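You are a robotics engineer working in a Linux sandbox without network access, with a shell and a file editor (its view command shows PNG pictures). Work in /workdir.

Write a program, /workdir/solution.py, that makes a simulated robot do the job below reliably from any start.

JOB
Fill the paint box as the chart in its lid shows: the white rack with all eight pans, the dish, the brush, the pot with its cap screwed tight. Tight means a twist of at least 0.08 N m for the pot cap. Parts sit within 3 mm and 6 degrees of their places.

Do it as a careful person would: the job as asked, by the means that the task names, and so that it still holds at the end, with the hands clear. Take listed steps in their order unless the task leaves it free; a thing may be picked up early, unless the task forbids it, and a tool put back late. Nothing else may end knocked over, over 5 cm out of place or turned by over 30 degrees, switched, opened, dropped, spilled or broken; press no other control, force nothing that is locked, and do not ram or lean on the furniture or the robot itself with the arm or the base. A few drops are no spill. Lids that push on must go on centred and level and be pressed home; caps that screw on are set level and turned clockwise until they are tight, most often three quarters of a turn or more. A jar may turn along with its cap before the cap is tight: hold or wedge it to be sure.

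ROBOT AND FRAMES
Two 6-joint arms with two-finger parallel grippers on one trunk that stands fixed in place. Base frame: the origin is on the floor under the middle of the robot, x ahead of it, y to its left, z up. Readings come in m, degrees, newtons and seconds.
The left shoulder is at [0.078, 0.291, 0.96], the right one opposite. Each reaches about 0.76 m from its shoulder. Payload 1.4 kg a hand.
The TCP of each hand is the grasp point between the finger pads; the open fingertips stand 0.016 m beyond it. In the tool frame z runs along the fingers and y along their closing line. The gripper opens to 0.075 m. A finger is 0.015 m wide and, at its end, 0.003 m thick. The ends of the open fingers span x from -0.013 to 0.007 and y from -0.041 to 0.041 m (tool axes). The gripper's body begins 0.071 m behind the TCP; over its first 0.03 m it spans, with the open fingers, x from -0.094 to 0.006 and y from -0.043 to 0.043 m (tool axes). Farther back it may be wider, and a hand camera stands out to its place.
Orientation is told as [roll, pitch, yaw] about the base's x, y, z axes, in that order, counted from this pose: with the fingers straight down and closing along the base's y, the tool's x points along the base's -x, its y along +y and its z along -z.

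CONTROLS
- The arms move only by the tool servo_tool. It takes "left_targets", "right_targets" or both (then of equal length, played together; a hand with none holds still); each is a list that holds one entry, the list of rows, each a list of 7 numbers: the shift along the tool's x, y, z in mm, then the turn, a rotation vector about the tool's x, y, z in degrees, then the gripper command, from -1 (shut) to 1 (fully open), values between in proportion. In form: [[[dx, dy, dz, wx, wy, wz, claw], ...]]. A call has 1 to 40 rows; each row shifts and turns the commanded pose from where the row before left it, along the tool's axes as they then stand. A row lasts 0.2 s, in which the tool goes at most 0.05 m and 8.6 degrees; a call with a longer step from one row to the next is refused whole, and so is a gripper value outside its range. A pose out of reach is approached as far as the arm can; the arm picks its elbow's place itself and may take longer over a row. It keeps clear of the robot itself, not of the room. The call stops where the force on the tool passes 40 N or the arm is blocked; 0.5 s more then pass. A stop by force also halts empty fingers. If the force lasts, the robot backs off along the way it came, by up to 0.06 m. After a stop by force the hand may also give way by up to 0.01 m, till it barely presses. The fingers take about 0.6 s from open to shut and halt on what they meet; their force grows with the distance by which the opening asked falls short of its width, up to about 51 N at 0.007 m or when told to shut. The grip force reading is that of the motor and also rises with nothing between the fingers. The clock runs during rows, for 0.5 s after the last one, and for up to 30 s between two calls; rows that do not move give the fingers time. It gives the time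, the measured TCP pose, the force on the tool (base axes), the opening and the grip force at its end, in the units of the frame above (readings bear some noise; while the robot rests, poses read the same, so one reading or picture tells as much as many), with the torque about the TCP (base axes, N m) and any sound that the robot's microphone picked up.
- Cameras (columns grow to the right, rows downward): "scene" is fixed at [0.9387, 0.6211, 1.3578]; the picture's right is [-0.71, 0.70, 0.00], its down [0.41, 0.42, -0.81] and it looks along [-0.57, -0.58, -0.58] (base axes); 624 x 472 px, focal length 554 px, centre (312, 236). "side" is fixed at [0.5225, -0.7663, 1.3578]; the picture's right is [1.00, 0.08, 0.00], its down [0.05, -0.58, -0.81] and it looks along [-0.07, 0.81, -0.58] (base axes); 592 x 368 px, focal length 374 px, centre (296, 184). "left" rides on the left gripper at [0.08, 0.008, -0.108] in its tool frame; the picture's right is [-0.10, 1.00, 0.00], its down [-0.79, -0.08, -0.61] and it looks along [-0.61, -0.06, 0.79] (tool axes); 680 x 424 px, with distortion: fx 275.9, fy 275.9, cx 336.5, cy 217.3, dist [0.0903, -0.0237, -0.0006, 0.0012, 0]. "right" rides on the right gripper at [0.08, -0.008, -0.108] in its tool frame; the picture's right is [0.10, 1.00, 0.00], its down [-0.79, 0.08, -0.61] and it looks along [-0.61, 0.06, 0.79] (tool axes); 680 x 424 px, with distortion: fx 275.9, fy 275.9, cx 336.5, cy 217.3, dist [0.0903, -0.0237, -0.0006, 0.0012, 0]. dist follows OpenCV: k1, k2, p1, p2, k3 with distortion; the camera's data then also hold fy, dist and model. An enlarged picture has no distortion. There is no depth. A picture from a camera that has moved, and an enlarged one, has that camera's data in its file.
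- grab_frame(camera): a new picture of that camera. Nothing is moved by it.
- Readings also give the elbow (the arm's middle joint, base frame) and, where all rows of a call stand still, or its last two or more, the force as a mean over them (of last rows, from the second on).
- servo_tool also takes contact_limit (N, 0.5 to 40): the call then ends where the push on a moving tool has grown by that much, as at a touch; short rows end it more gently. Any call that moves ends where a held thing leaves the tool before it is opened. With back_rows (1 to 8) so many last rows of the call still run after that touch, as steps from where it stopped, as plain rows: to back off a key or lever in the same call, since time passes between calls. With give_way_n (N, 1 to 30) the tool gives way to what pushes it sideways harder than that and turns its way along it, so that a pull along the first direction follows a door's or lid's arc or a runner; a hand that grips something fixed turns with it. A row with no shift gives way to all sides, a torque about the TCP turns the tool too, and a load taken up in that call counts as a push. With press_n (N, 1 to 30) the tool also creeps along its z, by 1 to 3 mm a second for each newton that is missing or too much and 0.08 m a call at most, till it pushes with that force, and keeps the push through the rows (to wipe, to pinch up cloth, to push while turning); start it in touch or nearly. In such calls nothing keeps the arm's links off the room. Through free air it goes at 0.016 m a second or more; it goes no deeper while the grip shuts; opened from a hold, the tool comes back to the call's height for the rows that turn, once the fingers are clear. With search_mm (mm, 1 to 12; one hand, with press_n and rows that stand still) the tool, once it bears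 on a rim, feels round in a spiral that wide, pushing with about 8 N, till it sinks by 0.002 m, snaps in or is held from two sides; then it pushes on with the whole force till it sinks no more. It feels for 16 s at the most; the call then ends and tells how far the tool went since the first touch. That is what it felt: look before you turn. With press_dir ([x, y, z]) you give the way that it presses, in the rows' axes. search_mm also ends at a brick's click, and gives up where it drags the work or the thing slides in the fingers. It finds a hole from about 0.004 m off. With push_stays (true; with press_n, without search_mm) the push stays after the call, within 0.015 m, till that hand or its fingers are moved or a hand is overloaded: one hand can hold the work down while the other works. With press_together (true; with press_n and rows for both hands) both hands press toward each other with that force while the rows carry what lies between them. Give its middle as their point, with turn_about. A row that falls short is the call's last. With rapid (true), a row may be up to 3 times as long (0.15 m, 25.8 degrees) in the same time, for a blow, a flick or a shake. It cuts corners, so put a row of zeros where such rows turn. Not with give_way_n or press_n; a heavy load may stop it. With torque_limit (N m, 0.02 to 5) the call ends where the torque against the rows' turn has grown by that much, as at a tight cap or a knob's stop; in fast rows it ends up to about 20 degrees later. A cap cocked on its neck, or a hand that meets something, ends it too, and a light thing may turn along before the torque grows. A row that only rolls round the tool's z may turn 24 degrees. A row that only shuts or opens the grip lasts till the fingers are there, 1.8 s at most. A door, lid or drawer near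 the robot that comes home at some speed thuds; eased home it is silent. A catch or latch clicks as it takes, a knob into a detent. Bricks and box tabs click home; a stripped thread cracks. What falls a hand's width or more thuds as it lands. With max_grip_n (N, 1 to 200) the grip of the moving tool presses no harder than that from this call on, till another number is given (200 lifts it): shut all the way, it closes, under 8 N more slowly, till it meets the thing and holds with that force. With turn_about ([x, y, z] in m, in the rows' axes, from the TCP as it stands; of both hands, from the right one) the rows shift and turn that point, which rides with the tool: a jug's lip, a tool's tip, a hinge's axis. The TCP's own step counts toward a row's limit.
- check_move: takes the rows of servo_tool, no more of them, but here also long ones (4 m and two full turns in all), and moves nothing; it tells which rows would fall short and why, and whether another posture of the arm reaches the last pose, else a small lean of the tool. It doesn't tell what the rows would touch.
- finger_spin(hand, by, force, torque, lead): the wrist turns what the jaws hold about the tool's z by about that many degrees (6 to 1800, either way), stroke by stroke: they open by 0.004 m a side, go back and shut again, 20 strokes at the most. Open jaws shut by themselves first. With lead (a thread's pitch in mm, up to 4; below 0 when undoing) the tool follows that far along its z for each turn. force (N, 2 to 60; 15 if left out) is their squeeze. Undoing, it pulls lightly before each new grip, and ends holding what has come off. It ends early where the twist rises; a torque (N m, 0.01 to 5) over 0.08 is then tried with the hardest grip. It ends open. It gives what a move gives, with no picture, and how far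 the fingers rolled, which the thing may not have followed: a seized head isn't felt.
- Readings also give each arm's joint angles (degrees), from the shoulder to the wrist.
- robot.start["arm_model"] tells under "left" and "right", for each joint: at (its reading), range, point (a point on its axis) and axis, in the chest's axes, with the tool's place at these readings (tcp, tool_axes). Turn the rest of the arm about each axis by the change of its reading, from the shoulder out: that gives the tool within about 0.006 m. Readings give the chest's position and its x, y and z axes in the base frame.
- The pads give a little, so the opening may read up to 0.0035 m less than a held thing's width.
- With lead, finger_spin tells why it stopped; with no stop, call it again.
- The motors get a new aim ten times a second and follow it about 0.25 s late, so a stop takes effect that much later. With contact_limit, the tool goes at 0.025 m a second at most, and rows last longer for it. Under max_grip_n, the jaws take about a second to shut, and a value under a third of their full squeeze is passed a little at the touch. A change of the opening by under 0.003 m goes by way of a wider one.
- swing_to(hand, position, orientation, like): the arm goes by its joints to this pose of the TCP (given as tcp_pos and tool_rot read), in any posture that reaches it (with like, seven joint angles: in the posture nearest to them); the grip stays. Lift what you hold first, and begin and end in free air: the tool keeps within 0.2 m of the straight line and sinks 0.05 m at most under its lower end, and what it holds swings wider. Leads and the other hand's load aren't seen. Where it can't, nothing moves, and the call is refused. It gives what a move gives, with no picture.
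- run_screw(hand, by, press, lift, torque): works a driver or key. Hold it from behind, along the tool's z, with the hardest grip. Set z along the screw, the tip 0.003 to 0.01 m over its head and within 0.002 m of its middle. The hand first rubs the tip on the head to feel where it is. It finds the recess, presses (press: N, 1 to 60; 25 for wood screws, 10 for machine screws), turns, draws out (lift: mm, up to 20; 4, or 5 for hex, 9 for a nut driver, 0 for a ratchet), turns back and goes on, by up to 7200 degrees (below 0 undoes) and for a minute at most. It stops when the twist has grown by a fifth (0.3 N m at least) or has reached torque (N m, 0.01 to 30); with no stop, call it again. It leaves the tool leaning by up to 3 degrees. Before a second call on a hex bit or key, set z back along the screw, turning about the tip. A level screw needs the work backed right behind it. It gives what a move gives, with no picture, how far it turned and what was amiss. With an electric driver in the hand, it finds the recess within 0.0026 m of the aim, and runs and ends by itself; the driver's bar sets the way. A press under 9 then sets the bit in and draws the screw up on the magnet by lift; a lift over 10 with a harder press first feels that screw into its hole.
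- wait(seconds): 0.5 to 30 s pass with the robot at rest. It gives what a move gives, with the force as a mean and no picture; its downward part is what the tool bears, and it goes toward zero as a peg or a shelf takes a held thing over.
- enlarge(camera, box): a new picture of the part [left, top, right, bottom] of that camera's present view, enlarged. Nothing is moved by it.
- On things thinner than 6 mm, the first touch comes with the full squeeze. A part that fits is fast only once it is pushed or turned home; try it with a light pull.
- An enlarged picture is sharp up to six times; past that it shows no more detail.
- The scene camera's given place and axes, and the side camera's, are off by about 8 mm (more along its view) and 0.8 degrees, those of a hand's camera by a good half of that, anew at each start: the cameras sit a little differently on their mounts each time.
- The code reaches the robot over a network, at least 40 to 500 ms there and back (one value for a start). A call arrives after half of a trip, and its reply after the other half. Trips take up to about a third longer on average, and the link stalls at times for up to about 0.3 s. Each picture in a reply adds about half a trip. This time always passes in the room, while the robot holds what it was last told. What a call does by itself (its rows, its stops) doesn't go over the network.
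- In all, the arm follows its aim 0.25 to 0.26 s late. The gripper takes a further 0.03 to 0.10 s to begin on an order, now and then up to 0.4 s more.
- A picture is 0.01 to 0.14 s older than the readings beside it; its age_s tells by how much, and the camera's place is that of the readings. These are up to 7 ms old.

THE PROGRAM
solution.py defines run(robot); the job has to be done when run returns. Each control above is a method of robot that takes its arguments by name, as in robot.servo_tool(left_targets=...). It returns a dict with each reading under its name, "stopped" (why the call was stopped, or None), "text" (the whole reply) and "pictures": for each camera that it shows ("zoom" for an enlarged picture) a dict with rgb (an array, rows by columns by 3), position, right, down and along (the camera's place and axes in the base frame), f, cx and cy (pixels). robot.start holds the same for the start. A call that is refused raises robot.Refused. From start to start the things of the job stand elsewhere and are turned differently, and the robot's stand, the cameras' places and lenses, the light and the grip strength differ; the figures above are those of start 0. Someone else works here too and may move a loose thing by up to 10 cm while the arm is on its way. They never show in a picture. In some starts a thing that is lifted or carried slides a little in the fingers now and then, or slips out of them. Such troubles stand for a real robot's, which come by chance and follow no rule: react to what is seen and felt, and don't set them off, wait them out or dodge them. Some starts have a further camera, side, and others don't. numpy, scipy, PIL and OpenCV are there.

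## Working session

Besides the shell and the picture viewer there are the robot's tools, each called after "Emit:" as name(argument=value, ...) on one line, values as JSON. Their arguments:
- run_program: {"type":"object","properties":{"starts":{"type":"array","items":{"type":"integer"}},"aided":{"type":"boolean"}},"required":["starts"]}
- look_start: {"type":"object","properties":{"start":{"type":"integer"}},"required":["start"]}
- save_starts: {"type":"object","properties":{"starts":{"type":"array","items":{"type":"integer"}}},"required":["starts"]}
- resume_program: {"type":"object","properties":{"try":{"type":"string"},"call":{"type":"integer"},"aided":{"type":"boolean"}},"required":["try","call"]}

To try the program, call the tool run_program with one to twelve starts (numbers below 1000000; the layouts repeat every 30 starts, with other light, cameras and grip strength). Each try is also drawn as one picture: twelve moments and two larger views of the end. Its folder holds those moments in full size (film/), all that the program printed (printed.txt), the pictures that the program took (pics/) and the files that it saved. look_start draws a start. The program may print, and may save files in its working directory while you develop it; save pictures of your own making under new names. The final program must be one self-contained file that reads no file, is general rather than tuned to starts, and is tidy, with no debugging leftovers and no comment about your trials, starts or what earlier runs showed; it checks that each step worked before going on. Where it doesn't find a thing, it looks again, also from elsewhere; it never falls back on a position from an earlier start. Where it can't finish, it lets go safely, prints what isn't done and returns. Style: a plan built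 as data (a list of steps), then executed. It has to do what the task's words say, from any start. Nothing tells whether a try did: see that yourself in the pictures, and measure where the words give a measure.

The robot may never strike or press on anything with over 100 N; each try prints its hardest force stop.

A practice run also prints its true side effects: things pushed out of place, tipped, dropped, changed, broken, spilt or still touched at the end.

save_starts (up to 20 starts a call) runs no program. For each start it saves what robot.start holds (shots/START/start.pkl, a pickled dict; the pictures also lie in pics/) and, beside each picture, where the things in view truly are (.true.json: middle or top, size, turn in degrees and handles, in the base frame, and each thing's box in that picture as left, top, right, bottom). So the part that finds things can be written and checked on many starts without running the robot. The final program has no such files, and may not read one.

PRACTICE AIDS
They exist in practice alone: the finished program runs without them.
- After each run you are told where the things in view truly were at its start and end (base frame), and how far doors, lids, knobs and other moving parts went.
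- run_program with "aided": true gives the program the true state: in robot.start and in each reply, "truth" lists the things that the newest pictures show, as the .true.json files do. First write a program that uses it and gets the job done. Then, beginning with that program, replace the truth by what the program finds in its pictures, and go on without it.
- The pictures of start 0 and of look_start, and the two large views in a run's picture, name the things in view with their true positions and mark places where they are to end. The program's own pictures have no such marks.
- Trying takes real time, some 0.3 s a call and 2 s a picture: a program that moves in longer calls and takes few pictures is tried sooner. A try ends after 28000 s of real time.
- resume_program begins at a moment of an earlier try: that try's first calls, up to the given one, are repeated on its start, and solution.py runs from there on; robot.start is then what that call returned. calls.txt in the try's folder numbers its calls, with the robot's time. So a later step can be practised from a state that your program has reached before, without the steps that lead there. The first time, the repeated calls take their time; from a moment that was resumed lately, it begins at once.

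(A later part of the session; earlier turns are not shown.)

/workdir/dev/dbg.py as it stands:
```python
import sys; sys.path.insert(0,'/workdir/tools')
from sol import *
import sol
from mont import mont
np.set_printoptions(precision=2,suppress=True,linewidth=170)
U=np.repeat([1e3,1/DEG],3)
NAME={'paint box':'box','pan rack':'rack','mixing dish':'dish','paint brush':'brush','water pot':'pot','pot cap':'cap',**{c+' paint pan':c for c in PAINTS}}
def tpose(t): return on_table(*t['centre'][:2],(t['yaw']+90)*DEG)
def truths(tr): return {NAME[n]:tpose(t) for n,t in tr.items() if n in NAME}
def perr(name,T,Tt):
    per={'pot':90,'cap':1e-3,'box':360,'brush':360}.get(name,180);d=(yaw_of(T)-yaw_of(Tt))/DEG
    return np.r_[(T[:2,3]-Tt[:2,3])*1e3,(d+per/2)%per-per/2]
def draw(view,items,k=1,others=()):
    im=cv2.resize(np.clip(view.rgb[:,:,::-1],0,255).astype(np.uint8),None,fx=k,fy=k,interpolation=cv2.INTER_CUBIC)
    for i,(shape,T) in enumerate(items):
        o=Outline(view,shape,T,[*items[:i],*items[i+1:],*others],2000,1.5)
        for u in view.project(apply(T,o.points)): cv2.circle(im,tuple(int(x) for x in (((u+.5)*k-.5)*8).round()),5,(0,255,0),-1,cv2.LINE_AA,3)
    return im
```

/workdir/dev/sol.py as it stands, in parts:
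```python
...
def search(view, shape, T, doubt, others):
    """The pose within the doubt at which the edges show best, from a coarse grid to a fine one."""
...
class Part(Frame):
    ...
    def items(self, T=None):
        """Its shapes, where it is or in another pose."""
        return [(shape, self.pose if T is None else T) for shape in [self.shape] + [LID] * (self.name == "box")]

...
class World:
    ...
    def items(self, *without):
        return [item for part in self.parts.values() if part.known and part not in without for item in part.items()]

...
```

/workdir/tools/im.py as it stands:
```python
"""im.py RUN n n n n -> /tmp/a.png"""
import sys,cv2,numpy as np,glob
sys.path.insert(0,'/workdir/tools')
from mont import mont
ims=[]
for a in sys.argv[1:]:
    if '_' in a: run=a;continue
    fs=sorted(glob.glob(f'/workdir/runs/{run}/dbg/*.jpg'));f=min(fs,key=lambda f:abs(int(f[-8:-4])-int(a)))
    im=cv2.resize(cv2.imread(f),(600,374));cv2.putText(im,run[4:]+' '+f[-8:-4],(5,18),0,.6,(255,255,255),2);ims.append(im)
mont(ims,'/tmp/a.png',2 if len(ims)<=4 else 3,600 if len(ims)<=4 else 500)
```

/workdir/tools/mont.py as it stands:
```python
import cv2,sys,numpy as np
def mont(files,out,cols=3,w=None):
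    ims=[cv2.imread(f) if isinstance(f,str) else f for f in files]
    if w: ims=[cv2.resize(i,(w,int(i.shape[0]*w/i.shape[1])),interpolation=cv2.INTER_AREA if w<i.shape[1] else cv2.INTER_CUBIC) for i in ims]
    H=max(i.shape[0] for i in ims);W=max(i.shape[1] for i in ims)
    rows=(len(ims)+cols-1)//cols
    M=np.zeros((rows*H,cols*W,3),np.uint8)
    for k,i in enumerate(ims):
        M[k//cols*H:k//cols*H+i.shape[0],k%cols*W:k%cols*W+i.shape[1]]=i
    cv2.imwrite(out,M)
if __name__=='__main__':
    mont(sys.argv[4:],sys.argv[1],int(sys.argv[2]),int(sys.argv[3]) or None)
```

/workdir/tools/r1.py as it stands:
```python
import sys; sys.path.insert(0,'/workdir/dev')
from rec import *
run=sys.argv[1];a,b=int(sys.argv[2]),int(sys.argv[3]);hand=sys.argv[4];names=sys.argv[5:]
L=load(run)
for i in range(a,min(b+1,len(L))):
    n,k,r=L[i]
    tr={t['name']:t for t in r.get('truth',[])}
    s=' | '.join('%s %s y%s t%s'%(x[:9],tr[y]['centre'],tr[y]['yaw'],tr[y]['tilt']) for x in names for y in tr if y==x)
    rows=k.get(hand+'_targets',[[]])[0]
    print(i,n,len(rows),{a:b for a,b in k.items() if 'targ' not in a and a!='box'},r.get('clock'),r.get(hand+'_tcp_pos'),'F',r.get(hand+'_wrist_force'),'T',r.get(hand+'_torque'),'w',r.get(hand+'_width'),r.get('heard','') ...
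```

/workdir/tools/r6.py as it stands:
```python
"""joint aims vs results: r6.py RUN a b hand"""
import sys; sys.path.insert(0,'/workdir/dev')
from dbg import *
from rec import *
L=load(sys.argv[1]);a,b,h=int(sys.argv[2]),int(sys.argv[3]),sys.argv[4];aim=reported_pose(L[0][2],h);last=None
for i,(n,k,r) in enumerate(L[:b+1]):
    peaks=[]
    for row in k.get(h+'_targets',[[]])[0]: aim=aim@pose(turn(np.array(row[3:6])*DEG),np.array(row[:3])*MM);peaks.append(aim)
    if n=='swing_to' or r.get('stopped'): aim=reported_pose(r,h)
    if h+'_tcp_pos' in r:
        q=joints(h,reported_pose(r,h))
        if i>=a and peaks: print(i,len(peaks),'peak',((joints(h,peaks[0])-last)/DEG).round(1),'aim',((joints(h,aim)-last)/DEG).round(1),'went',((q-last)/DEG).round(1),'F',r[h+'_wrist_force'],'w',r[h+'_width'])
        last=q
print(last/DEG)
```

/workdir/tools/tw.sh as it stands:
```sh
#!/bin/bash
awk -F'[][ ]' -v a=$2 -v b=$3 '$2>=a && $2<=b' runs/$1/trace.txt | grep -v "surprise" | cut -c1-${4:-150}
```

```bash
cd /workdir && tools/tw.sh 021_start48 516 660 150 | grep -v found; python tools/r1.py 021_start48 617 647 right "pot cap" | cut -c1-150;  python tools/r6.py 021_start48 646 657 right | cut -c1-200; python tools/im.py 021_start48 624 639 657 662
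```

```text
[516 1211]   glide err [ 1.2  0.4  5.   0.1 -0.7  0.3]
[516 1211] PICK cap right w 37 lean 16 cost 2.8 2.8  q [ 25.  48.  75.  46.  80. -36.]
[518 1216]  approached True err [-0.6  3.6  0. ] z 0.799 tilt 0
[519 1220]   glide err [ 1.3  1.5  4.8  0.1 -0.5  0.3]
[520 1222]   glide err [ 2.2  1.   3.4  0.1 -0.5  0.3]
[534 1249]    LOG 1.4 ([0.04, 0.09, 0.04, 0.04, 0.05, 0.04, 0.01, 0.08], False) true [ 0.   0.  -2.1] yaw 39 tilt 0
[550 1280]    LOG 2.3 ([0.03, 0.05, 0.09, 0.07, 0.05, 0.06, 0.07, 0.04], False) true [ 0.   0.  -3.1] yaw -79 tilt 0
[559 1296]    LOG 2.7 ([0.05, 0.1], True) true [ 0.   0.  -3.1] yaw -107 tilt 0
[564 1307]   settle 5 [ 0.3 -0.3  0.1  0.9 -0.1 -0.1]
[570 1316]    LOG 2.7 ([0.05], True) true [ 0.   0.  -3.1] yaw -121 tilt 0
[587 1349]    LOG 3.7 ([0.02, 0.05, 0.06, 0.01, 0.06, 0.03, 0.09, 0.05], False) true [ 0.   0.  -4.1] yaw 119 tilt 0
[595 1365]   settle 8 [ 1.2  0.3  1.2  2.2 -0.5 -0.4]
[609 1392]    LOG 4.7 ([0.11, 0.07, 0.07, 0.05, 0.09, 0.05, 0.06, 0.03], False) true [ 0.   0.  -5.1] yaw -1 tilt 0
[625 1424]    LOG 5.8 ([0.08, 0.05, 0.09, 0.09, 0.07, 0.06, 0.06, 0.02], False) true [ 0.   0.  -6.1] yaw -119 tilt 0
[633 1440]   settle 8 [ 0.6 -0.7  1.1  2.   0.1 -0.6]
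[639 1448]    LOG 5.8 ([0.07], True) true [ 0.   0.  -6.1] yaw -133 tilt 0
[647 1464]   settle 8 [ 0.  -0.6  1.1  2.2  0.4 -0.4]
[657 1483]    LOG 7.9 ([0.04, 0.08, 0.07, 0.14, 0.32], np.True_) true [ 0.   0.  -7.1] yaw -202 tilt 0
[660 1488] TROUBLE the right arm was stopped: stopped in row 5 (right hand): the held thing left the tool; the commanded pose is now the measured one
617 servo_tool 3 {} 1405.5 [0.4808, -0.0988, 0.8055] F [-3.9, -1.3, 2.9] T [-0.01, -0.04, 0.07] w 0.0363  pot cap [0.484, -0.096, 0.795] y-76.0 t0
618 servo_tool 3 {} 1407.0 [0.4801, -0.0973, 0.8057] F [-4.0, -2.2, 2.6] T [0.05, -0.04, 0.06] w 0.0363  pot cap [0.484, -0.096, 0.795] y-91.0 t0
619 servo_tool 3 {} 1408.5 [0.4811, -0.0972, 0.806] F [1.0, -0.1, 2.0] T [0.08, -0.06, 0.06] w 0.0363  pot cap [0.484, -0.096, 0.795] y-105.0 t0
620 servo_tool 3 {} 1410.0 [0.4812, -0.0958, 0.806] F [-2.2, -1.7, 2.1] T [0.09, -0.06, 0.02] w 0.0363  pot cap [0.484, -0.096, 0.795] y-121.0 t0
621 servo_tool 2 {} 1411.3 [0.4817, -0.0963, 0.8063] F [-0.4, 0.1, 0.8] T [0.0, -0.05, 0.02] w 0.0363  pot cap [0.484, -0.096, 0.795] y-121.0 t0
622 servo_tool 3 {} 1412.8 [0.4817, -0.0962, 0.8064] F [-1.4, 0.1, 0.3] T [-0.01, -0.02, -0.03] w 0.048  pot cap [0.484, -0.096, 0.795] y-121.0 t0
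623 servo_tool 40 {} 1421.7 [0.4829, -0.1006, 0.8043] F [-6.0, -3.3, 0.4] T [0.0, -0.1, -0.08] w 0.048  pot cap [0.484, -0.096, 0.795] y-119.0 t0
624 servo_tool 5 {} 1423.6 [0.4831, -0.1004, 0.8046] F [0.2, 0.5, 0.4] T [0.0, 0.01, 0.02] w 0.048  pot cap [0.484, -0.096, 0.795] y-119.0 t0
625 enlarge pot cap [0.484, -0.096, 0.795] y-119.0 t0
626 servo_tool 5 {} 1426.4 [0.4838, -0.1027, 0.8051] F [-1.2, -2.1, -0.7] T [0.02, -0.01, 0.02] w 0.048  pot cap [0.484, -0.096, 0.795] y-119.0 t0
627 servo_tool 5 {} 1428.2 [0.4841, -0.1016, 0.808] F [-2.9, -1.6, 0.1] T [0.01, 0.02, 0.04] w 0.048  pot cap [0.484, -0.096, 0.795] y-119.0 t0
628 servo_tool 5 {} 1430.2 [0.4832, -0.1027, 0.8062] F [-2.5, -0.7, -0.6] T [0.02, -0.02, 0.0] w 0.048  pot cap [0.484, -0.096, 0.795] y-119.0 t0
629 servo_tool 5 {} 1432.3 [0.4834, -0.1034, 0.8051] F [-4.1, -3.1, 0.3] T [0.04, -0.03, -0.02] w 0.048  pot cap [0.484, -0.096, 0.795] y-119.0 t0
630 servo_tool 5 {} 1434.2 [0.4843, -0.1027, 0.8063] F [-3.2, -0.2, -0.8] T [-0.02, -0.03, 0.04] w 0.048  pot cap [0.484, -0.096, 0.795] y-119.0 t0
631 servo_tool 5 {} 1436.0 [0.4863, -0.1025, 0.8088] F [1.7, 0.9, 0.9] T [-0.03, 0.0, -0.01] w 0.048  pot cap [0.484, -0.096, 0.795] y-119.0 t0
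632 servo_tool 5 {} 1437.9 [0.4845, -0.1026, 0.8073] F [2.0, 0.2, -0.1] T [-0.03, 0.05, -0.01] w 0.048  pot cap [0.484, -0.096, 0.795] y-119.0 t0
633 servo_tool 5 {} 1439.8 [0.4846, -0.1017, 0.8066] F [0.6, 0.7, 0.1] T [0.01, 0.04, 0.0] w 0.048  pot cap [0.484, -0.096, 0.795] y-119.0 t0
634 servo_tool 3 {'max_grip_n': 15} 1441.3 [0.4843, -0.1016, 0.8062] F [-0.2, 0.4, 0.9] T [-0.03, -0.03, -0.02] w 0.0367  pot cap [0.484, -0.096, 0.79
635 servo_tool 3 {} 1442.8 [0.4829, -0.1006, 0.8057] F [2.7, 0.0, 4.6] T [0.01, 0.05, 0.07] w 0.0364  pot cap [0.484, -0.096, 0.795] y-135.0 t0
636 servo_tool 2 {} 1444.1 [0.4837, -0.1019, 0.8057] F [-1.2, -0.8, 2.9] T [0.01, -0.05, -0.01] w 0.0364  pot cap [0.484, -0.096, 0.795] y-135.0 t0
637 servo_tool 3 {} 1445.6 [0.4837, -0.1017, 0.8059] F [-1.3, 0.1, -0.5] T [-0.01, -0.05, -0.02] w 0.0482  pot cap [0.484, -0.096, 0.795] y-135.0 t0
638 servo_tool 10 {} 1448.4 [0.4836, -0.1013, 0.8052] F [1.2, 0.9, 0.5] T [0.02, 0.03, -0.03] w 0.0482  pot cap [0.484, -0.096, 0.795] y-135.0 t0
639 enlarge pot cap [0.484, -0.096, 0.795] y-135.0 t0
640 servo_tool 5 {} 1451.2 [0.4844, -0.1021, 0.8057] F [-0.9, 1.2, -0.3] T [0.04, -0.01, -0.02] w 0.0482  pot cap [0.484, -0.096, 0.795] y-135.0 t0
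641 servo_tool 5 {} 1453.0 [0.4832, -0.102, 0.8052] F [-0.4, 0.0, 0.3] T [-0.01, 0.03, 0.0] w 0.0482  pot cap [0.484, -0.096, 0.795] y-135.0 t0
642 servo_tool 5 {} 1454.9 [0.4845, -0.1009, 0.8067] F [-1.8, -0.9, -0.1] T [0.0, -0.03, -0.01] w 0.0482  pot cap [0.484, -0.096, 0.795] y-135.0 t0
643 servo_tool 5 {} 1456.8 [0.4842, -0.1014, 0.8076] F [4.0, 1.1, -0.3] T [-0.02, 0.03, 0.03] w 0.0482  pot cap [0.484, -0.096, 0.795] y-135.0 t0
644 servo_tool 5 {} 1458.7 [0.4843, -0.1019, 0.8072] F [0.4, 0.7, 0.1] T [-0.03, -0.01, -0.01] w 0.0482  pot cap [0.484, -0.096, 0.795] y-135.0 t0
645 servo_tool 5 {} 1460.6 [0.4846, -0.1019, 0.8069] F [1.7, 0.8, 0.1] T [0.0, 0.04, 0.02] w 0.0482  pot cap [0.484, -0.096, 0.795] y-135.0 t0
646 servo_tool 5 {} 1462.4 [0.484, -0.1024, 0.8061] F [0.5, 0.1, 0.3] T [0.03, 0.04, 0.02] w 0.0482  pot cap [0.484, -0.096, 0.795] y-135.0 t0
647 servo_tool 5 {} 1464.3 [0.485, -0.1015, 0.8063] F [1.4, 0.4, 0.5] T [0.03, 0.0, 0.02] w 0.0482  pot cap [0.484, -0.096, 0.795] y-135.0 t0
646 5 peak [-0.   0.2  0.3 -0.2 -0.1  0.6] aim [-0.   0.1  0.3 -0.2 -0.1 -0.2] went [ 0.  -0.   0.2 -0.1 -0.  -0.4] F [0.5, 0.1, 0.3] w 0.0482
647 5 peak [-0.   0.1 -0.8 -0.3 -0.1  1.6] aim [-0.   0.2  0.  -0.2 -0.1  0.4] went [ 0.  -0.   0.  -0.3 -0.   0.3] F [1.4, 0.4, 0.5] w 0.0482
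648 3 peak [-0.   0.2  0.3 -0.2 -0.1  0.1] aim [-0.   0.2  0.3 -0.2 -0.1  0.1] went [ 0.   0.1  0.2 -0.3  0.1  0. ] F [-0.9, 0.7, -0.4] w 0.0356
649 3 peak [ 0.1  0.3  1.4 -1.4  1.6  5.4] aim [ 0.3  0.3  1.6 -2.5  4.  15.3] went [ 0.1 -0.   0.2 -1.4  3.4 14.9] F [1.4, 0.8, 2.8] w 0.0356
650 3 peak [ 0.2  0.4  1.4 -1.4  1.9  5.3] aim [ 0.3  0.7  1.1 -1.3  4.4 15. ] went [ 0.1 -0.2  0.4 -0.9  3.9 14.7] F [2.4, 0.9, 3.0] w 0.0356
651 3 peak [ 0.2  1.1  0.4 -0.   1.8  5.2] aim [ 0.3  1.5 -0.3  1.   4.3 15. ] went [ 0.1  0.1 -0.   0.2  3.7 14.3] F [-2.8, -1.8, 2.3] w 0.0356
652 3 peak [ 0.2  1.7 -0.6  1.4  1.9  5.6] aim [ 0.2  2.3 -1.6  2.9  4.2 15.4] went [ 0.1  1.  -1.9  2.7  3.6 14.5] F [-0.9, -1.6, 3.4] w 0.0356
653 3 peak [ 0.2  1.7 -0.3  1.2  1.7  5.9] aim [ 0.2  2.4 -1.6  3.5  3.7 15.9] went [ 0.   1.1 -2.1  3.1  3.2 13.8] F [-2.1, -0.7, 2.9] w 0.0358
654 2 peak [-0.   0.1  0.3 -0.2 -0.1  0.7] aim [-0.   0.1  0.3 -0.2 -0.1  0.1] went [-0.2 -0.  -0.1  0.  -0.3 -0.4] F [1.5, 1.7, 0.4] w 0.0358
655 3 peak [-0.   0.2  0.3 -0.2 -0.1  0.1] aim [-0.   0.2  0.3 -0.2 -0.1  0.1] went [ 0.   0.  -0.   0.1  0.1  0. ] F [-1.8, 0.0, 0.8] w 0.0486
656 30 peak [ 0.6 -0.6  1.2 -0.6  0.5  2.4] aim [ -0.3  -1.7   3.8  -4.  -17.7 -71.6] went [ -1.1  -1.4   4.1  -2.6 -15.6 -68.7] F [2.3, -1.6, 0.4] w 0.05
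[ 24.47  49.91  73.98  47.6   83.99 -32.82]
```

View /tmp/a.png

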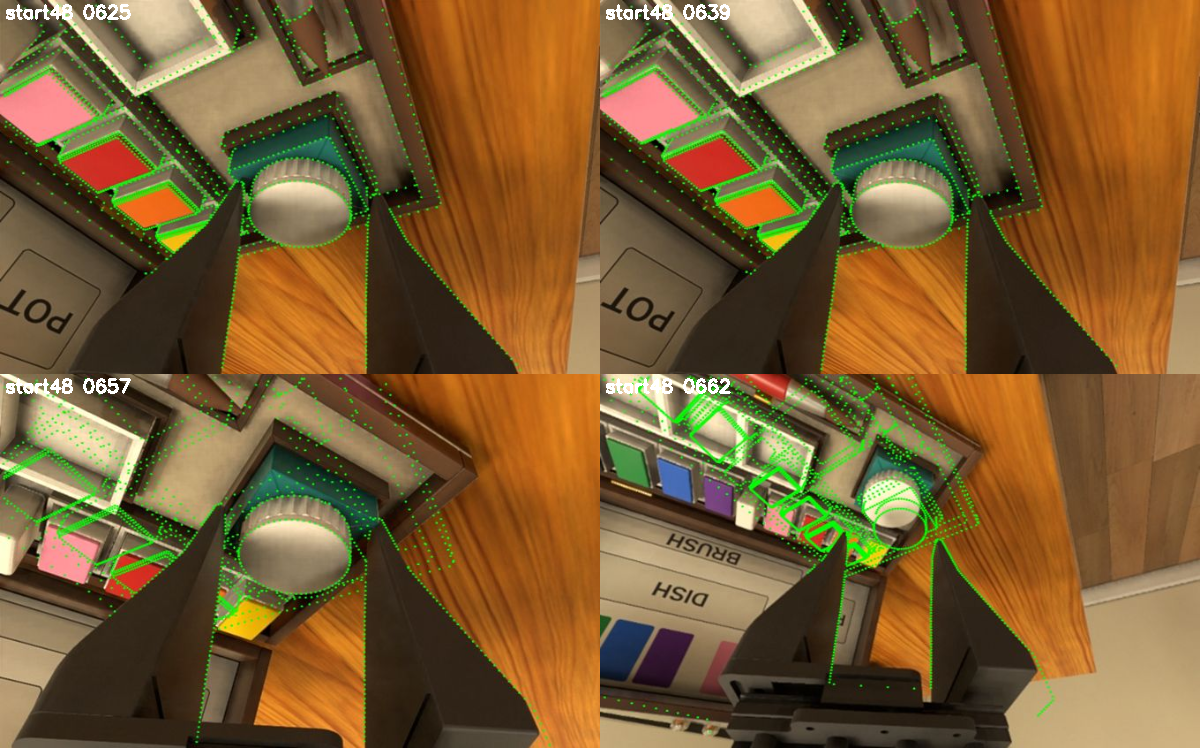

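```bash
cd /workdir && for r in runs/019* runs/02[01]*; do echo $r; grep LOG $r/trace.txt | sed 's/np\.//g; s/ true \[.* \(-[0-9.]*\)\] yaw/ z\1 yaw/; s/tilt.*//; s/^\[[0-9]* [0-9]*\] *LOG//; s/0\.//g; s/, / /g' | grep "True\|z-[67]" | cut -c1-100 | tr '\n' ';' ; echo; done
```

```text
runs/019_start32
 5.5 [05 06 08 05 04 09 07 19] True [ 1.  -3 -5.5 -1  3   ]; 6.2 [17] True [-  -  -6.2 -2 -2   ];
runs/019_start33
 6.0 [08] True [ 1 -  -6.   9  1 - ]; 6.7 [14 13 09 13 16 17] True [ 2    -6.7  1.   2   ];
runs/019_start35
 2.5 [1 07 14 16] True [ 1 -  -2.5  2 -1   ]; 3.0 [08] True [-  -  -3.  -3 -8   ]; 6.0 [2 16] True [   -  -6.     -1   ]; 6.0 [3] True [   -1 -6.  -  -1   ];
runs/019_start36
 6.5 [22] True [    1 -6.5 -2  1 - ]; 6.5 [17] True [ 1  1 -6.5 -3  1   ];
runs/019_start38
 2.7 [06] True [      -2.7 -     - ]; 3.6 [04] True [ 1 -  -3.6 -   1 - ]; 3.6 [04] True [ 1    -3.6 -1    - ]; 5.8 [07] True [      -5.8 -1 -3   ]; 6.1 [06 18] True [   -  -6.1 -1 -2   ];
runs/019_start41
 6.4 [17 29] True [      -6.4 -3 -  - ]; 6.4 [25] True [      -6.4 -3 -  - ];
runs/019_start42
 3.0 [06] True [      -3.   3 -1   ]; 6.3 [08 1 17] True [ 1 -  -6.3  2      ]; 6.3 [34] True [ 1 -  -6.3  2 -1 - ];
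runs/019_start46
 6.2 [06 01 06 02 02 09 14 19] True [-  -  -6.2 -   2 - ]; 6.4 [14 35] True [-1  2 -6.4 -2  1   ];
runs/020_start43
 5.1 ([07 -01 07 06 09 07 05 03] False) z-6.1 yaw -42 ; 5.2 ([06] True) z-6.1 yaw -56 ; 6.1 ([02 1 05 03 07 11 2] True_) z-6.1 yaw 200 ;
runs/020_start44
 2.8 ([03] True) z-3.1 yaw 143 ; 3.2 ([07 08 12 04] True) z-4.1 yaw 87 ; 3.3 ([04] True) z-4.1 yaw 75 ; 5.9 ([07 11 08 08 07 06 06] False) z-6.1 yaw 123 ; 6.2 ([05 18 32] True_) z-7.1 yaw 81 ; 6.2 ([32] True_) z-7.1 yaw 81 ;
runs/020_start45
 4.1 ([07] True) z-5.1 yaw 136 ; 5.1 ([03 09 07 07 03 05 05 07] False) z-6.1 yaw 17 ; 6.0 ([07 05 05 09 04 15 19] True_) z-7.1 yaw -87 ; 6.1 ([2] True_) z-7.1 yaw -88 ;
runs/020_start72
 5.1 ([09 05 02 06 06 07] False) z-6.1 yaw 76 ; 6.0 ([09 05 07 03 11 08] False) z-6.1 yaw -13 ; 6.2 ([11 22] True_) z-6.1 yaw -40 ; 6.3 ([18] True) z-7.1 yaw -45 ;
runs/021_start47
 1.2 ([06] True) z-2.1 yaw -253 ; 2.2 ([03] True) z-3.1 yaw -26 ; 2.4 ([08] True) z-3.1 yaw -41 ; 3.8 ([06 08 07 03] True) z-4.1 yaw -221 ; 5.9 ([07 06 06 01 03 03 07 1] False) z-6.1 yaw -101 ; 6.0 ([17] True_) z-7.1 yaw -114 ; 6.0 ([19] True_) z-7.1 yaw -118 ;
runs/021_start48
 2.7 ([05 1] True) z-3.1 yaw -107 ; 2.7 ([05] True) z-3.1 yaw -121 ; 5.8 ([08 05 09 09 07 06 06 02] False) z-6.1 yaw -119 ; 5.8 ([07] True) z-6.1 yaw -133 ; 7.9 ([04 08 07 14 32] True_) z-7.1 yaw -202 ;
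runs/021_start49
 5.3 ([07 07 07 05 05 07 09 08] False) z-6.1 yaw 91 ; 6.3 ([05 05 07 09 07 02 13 18] False) z-7.1 yaw -28 ; 6.3 ([3] True_) z-7.1 yaw -34 ; 6.3 ([4] True_) z-7.1 yaw -34 ;
runs/021_start73
 1.4 ([1] True) z-2.1 yaw 48 ; 5.4 ([07 08 08 1 1 06 07 05] False) z-6.1 yaw -67 ; 6.2 ([06 06 01 08 07 11 14] True) z-6.1 yaw 197 ; 6.3 ([15 16] True) z-7.1 yaw 182 ;
```

```bash
cd /workdir && cat runs/019*/trace.txt runs/020*/trace.txt runs/021_start4[79]/trace.txt runs/021_start73/trace.txt | grep "SEAT" | python3 -c "
import sys,re,collections,numpy as np
d=collections.defaultdict(list)
for l in sys.stdin:
    m=re.search(r'SEAT\w* (\w+) q([\d.]+) c([\d.]+) s([\d.]+)',l)
    if m and float(m[4])>.5: d[m[1]].append((float(m[2]),float(m[3])))
for k,v in d.items():
    v=np.array(v);print(k,len(v),'q',np.percentile(v[:,0],[0,5,50]).round(2),'c',np.percentile(v[:,1],[0,5,50]).round(2),'low c:',v[v[:,1]<.55].tolist())
"; python tools/im.py 021_start73 601 602 292 664
```

```text
pink 50 q [0.59 0.73 0.78] c [0.65 0.84 1.  ] low c: []
purple 50 q [0.66 0.7  0.83] c [1. 1. 1.] low c: []
red 50 q [0.7  0.72 0.78] c [1. 1. 1.] low c: []
blue 50 q [0.7  0.76 0.8 ] c [1. 1. 1.] low c: []
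orange 50 q [0.6  0.67 0.75] c [0.52 0.76 1.  ] low c: [[0.79, 0.52]]
green 50 q [0.64 0.76 0.83] c [1. 1. 1.] low c: []
yellow 50 q [0.61 0.7  0.78] c [0.72 0.77 1.  ] low c: []
black 43 q [0.38 0.5  0.7 ] c [1. 1. 1.] low c: []
dish 41 q [0.47 0.53 0.68] c [0.25 1.   1.  ] low c: [[0.88, 0.25]]
brush 53 q [0.76 0.82 0.89] c [1. 1. 1.] low c: []
pot 21 q [0.34 0.35 0.79] c [0.4 0.4 1. ] low c: [[0.43, 0.4], [0.35, 0.47], [0.43, 0.4], [0.35, 0.47], [0.43, 0.4], [0.34, 0.47]]
cap 47 q [0.77 0.85 0.97] c [0.26 1.   1.  ] low c: [[0.86, 0.26]]
rack 27 q [0.69 0.72 0.79] c [0.9 1.  1. ] low c: []
```

View /tmp/a.png

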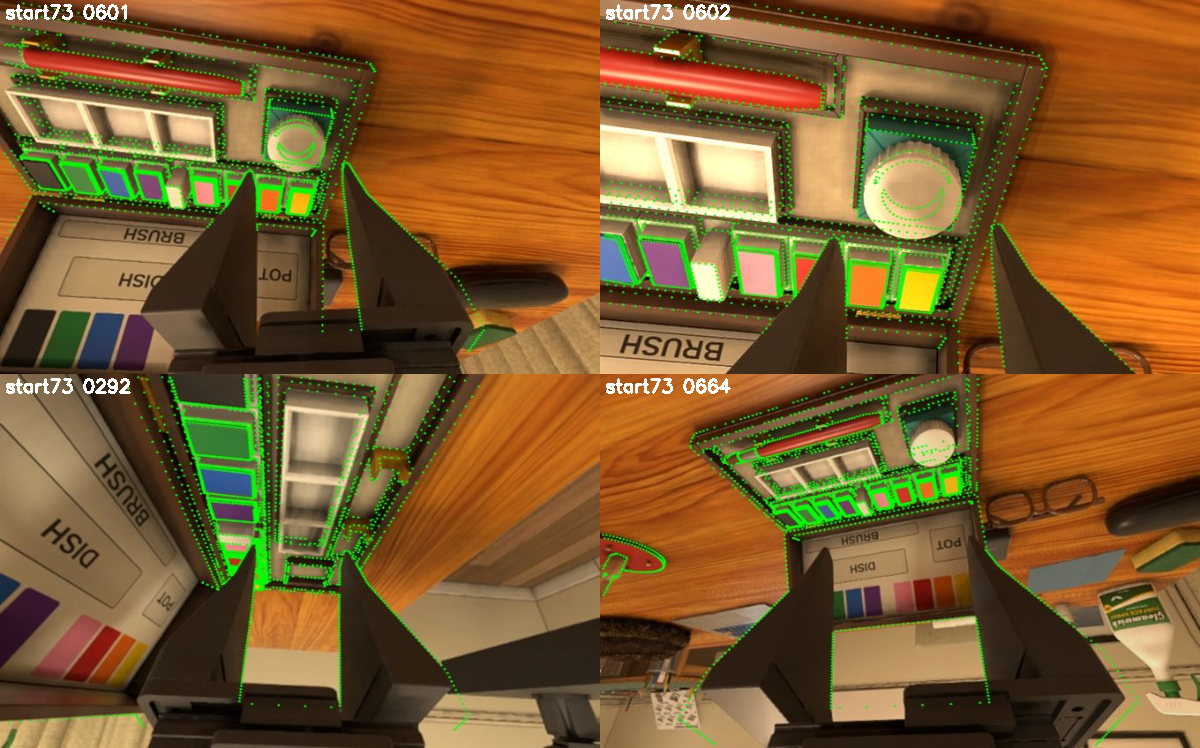

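```bash
cd /workdir && cat dev/rp.py dev/rec.py dev/dbg.py
```

```text
"""replay a run up to a call, pickle the job"""
import sys,os; sys.path.insert(0,'/workdir/dev')
from dbg import *
from rec import *
class Halt(BaseException): pass
class Dummy:
    Refused=Replay.Refused
def replay(run,call):
    R=Replay(run);box={}
    o=sol.choose_move
    def cm(*a):
        if R.i>=call: raise Halt()
        return o(*a)
    sol.choose_move=cm
    job=Job(R);sol.ATTEMPTS=3
    try:
        job.get_bearings();plan=make_plan(job.world.chart());job.carry_out(plan)
    except Halt: pass
    sol.choose_move=o
    freeze(job,plan,R.start,R.truth,f'/workdir/runs/{run}/job{R.i}.pkl')
def freeze(job,plan,start,truth,f):
    d=Dummy();d.start=start;d.truth=truth;keep=job.world.robot;job.world.robot=d
    for a in job.arms.values(): a.robot=d
    pickle.dump((job,plan),open(f,'wb'))
    job.world.robot=keep
    for a in job.arms.values(): a.robot=keep
def thaw(f):
    import __main__;__main__.Dummy=Dummy
    return pickle.load(open('/workdir/runs/'+f,'rb'))
if __name__=='__main__': replay(sys.argv[1],int(sys.argv[2]))
import pickle,time,cv2,numpy as np
class Rec:
    """Wraps the robot; logs calls, with pictures as PNG/JPEG bytes."""
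    def __init__(s,robot):
        s._r=robot;s.start=robot.start;s.Refused=robot.Refused;s.log=[('start',{},s.pack(robot.start))];s.truth={}
        s.note(robot.start)
    def note(s,r):
        for t in r.get('truth',[]): s.truth[t['name']]=t
    def pack(s,r):
        r={k:v for k,v in r.items() if k not in('arm_model',)}
        if r.get('pictures'): r['pictures']={k:{**p,'rgb':cv2.imencode('.png',p['rgb'])[1]} for k,p in r['pictures'].items()}
        return r
    def __getattr__(s,name):
        def call(**k):
            r=getattr(s._r,name)(**k);s.log.append((name,k,s.pack(r)));s.note(r);return r
        return call
    def save(s,name='rec.pkl'):
        for i in range(0,len(s.log),200): pickle.dump(s.log[i:i+200],open(name+str(i//200),'wb'))
def unpack(r):
    r=dict(r)
    if r.get('pictures'): r['pictures']={k:{**p,'rgb':cv2.imdecode(p['rgb'],1)} for k,p in r['pictures'].items()}
    return r
def load(run):
    import glob
    return [x for f in sorted(glob.glob(f'/workdir/runs/{run}/rec.pkl*'),key=lambda f:int(f.split('pkl')[1])) for x in pickle.load(open(f,'rb'))]
class Replay:
    class Refused(Exception): pass
    def __init__(s,run):
        s.log=load(run);s.start=unpack(s.log[0][2]);s.i=0;s.truth={t['name']:t for t in s.start.get('truth',[])}
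    def __getattr__(s,name):
        def call(**k):
            if name=='enlarge' and s.log[s.i+1][0]!='enlarge':
                n,kk,r=s.log[s.i];p=list(unpack(r)['pictures'].values())[0];print('(no zoom)');return {'pictures':{'zoom':p}}
            s.i+=1;n,kk,r=s.log[s.i]
            if (n in('enlarge','grab_frame'))!=(name in('enlarge','grab_frame')): raise RuntimeError(f'replay {s.i}: {n} vs {name}')
            r=unpack(r)
            for t in r.get('truth',[]): s.truth[t['name']]=t
            if n in('enlarge','grab_frame'):
                p=list(r['pictures'].values())[0];r['pictures']={'zoom':p,kk['camera']:p}
            return r
        return call
import sys; sys.path.insert(0,'/workdir/tools')
from sol import *
import sol
from mont import mont
np.set_printoptions(precision=2,suppress=True,linewidth=170)
U=np.repeat([1e3,1/DEG],3)
NAME={'paint box':'box','pan rack':'rack','mixing dish':'dish','paint brush':'brush','water pot':'pot','pot cap':'cap',**{c+' paint pan':c for c in PAINTS}}
def tpose(t): return on_table(*t['centre'][:2],(t['yaw']+90)*DEG)
def truths(tr): return {NAME[n]:tpose(t) for n,t in tr.items() if n in NAME}
def perr(name,T,Tt):
    per={'pot':90,'cap':1e-3,'box':360,'brush':360}.get(name,180);d=(yaw_of(T)-yaw_of(Tt))/DEG
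    return np.r_[(T[:2,3]-Tt[:2,3])*1e3,(d+per/2)%per-per/2]
def draw(view,items,k=1,others=()):
    im=cv2.resize(np.clip(view.rgb[:,:,::-1],0,255).astype(np.uint8),None,fx=k,fy=k,interpolation=cv2.INTER_CUBIC)
    for i,(shape,T) in enumerate(items):
        o=Outline(view,shape,T,[*items[:i],*items[i+1:],*others],2000,1.5)
        for u in view.project(apply(T,o.points)): cv2.circle(im,tuple(int(x) for x in (((u+.5)*k-.5)*8).round()),5,(0,255,0),-1,cv2.LINE_AA,3)
    return im
```

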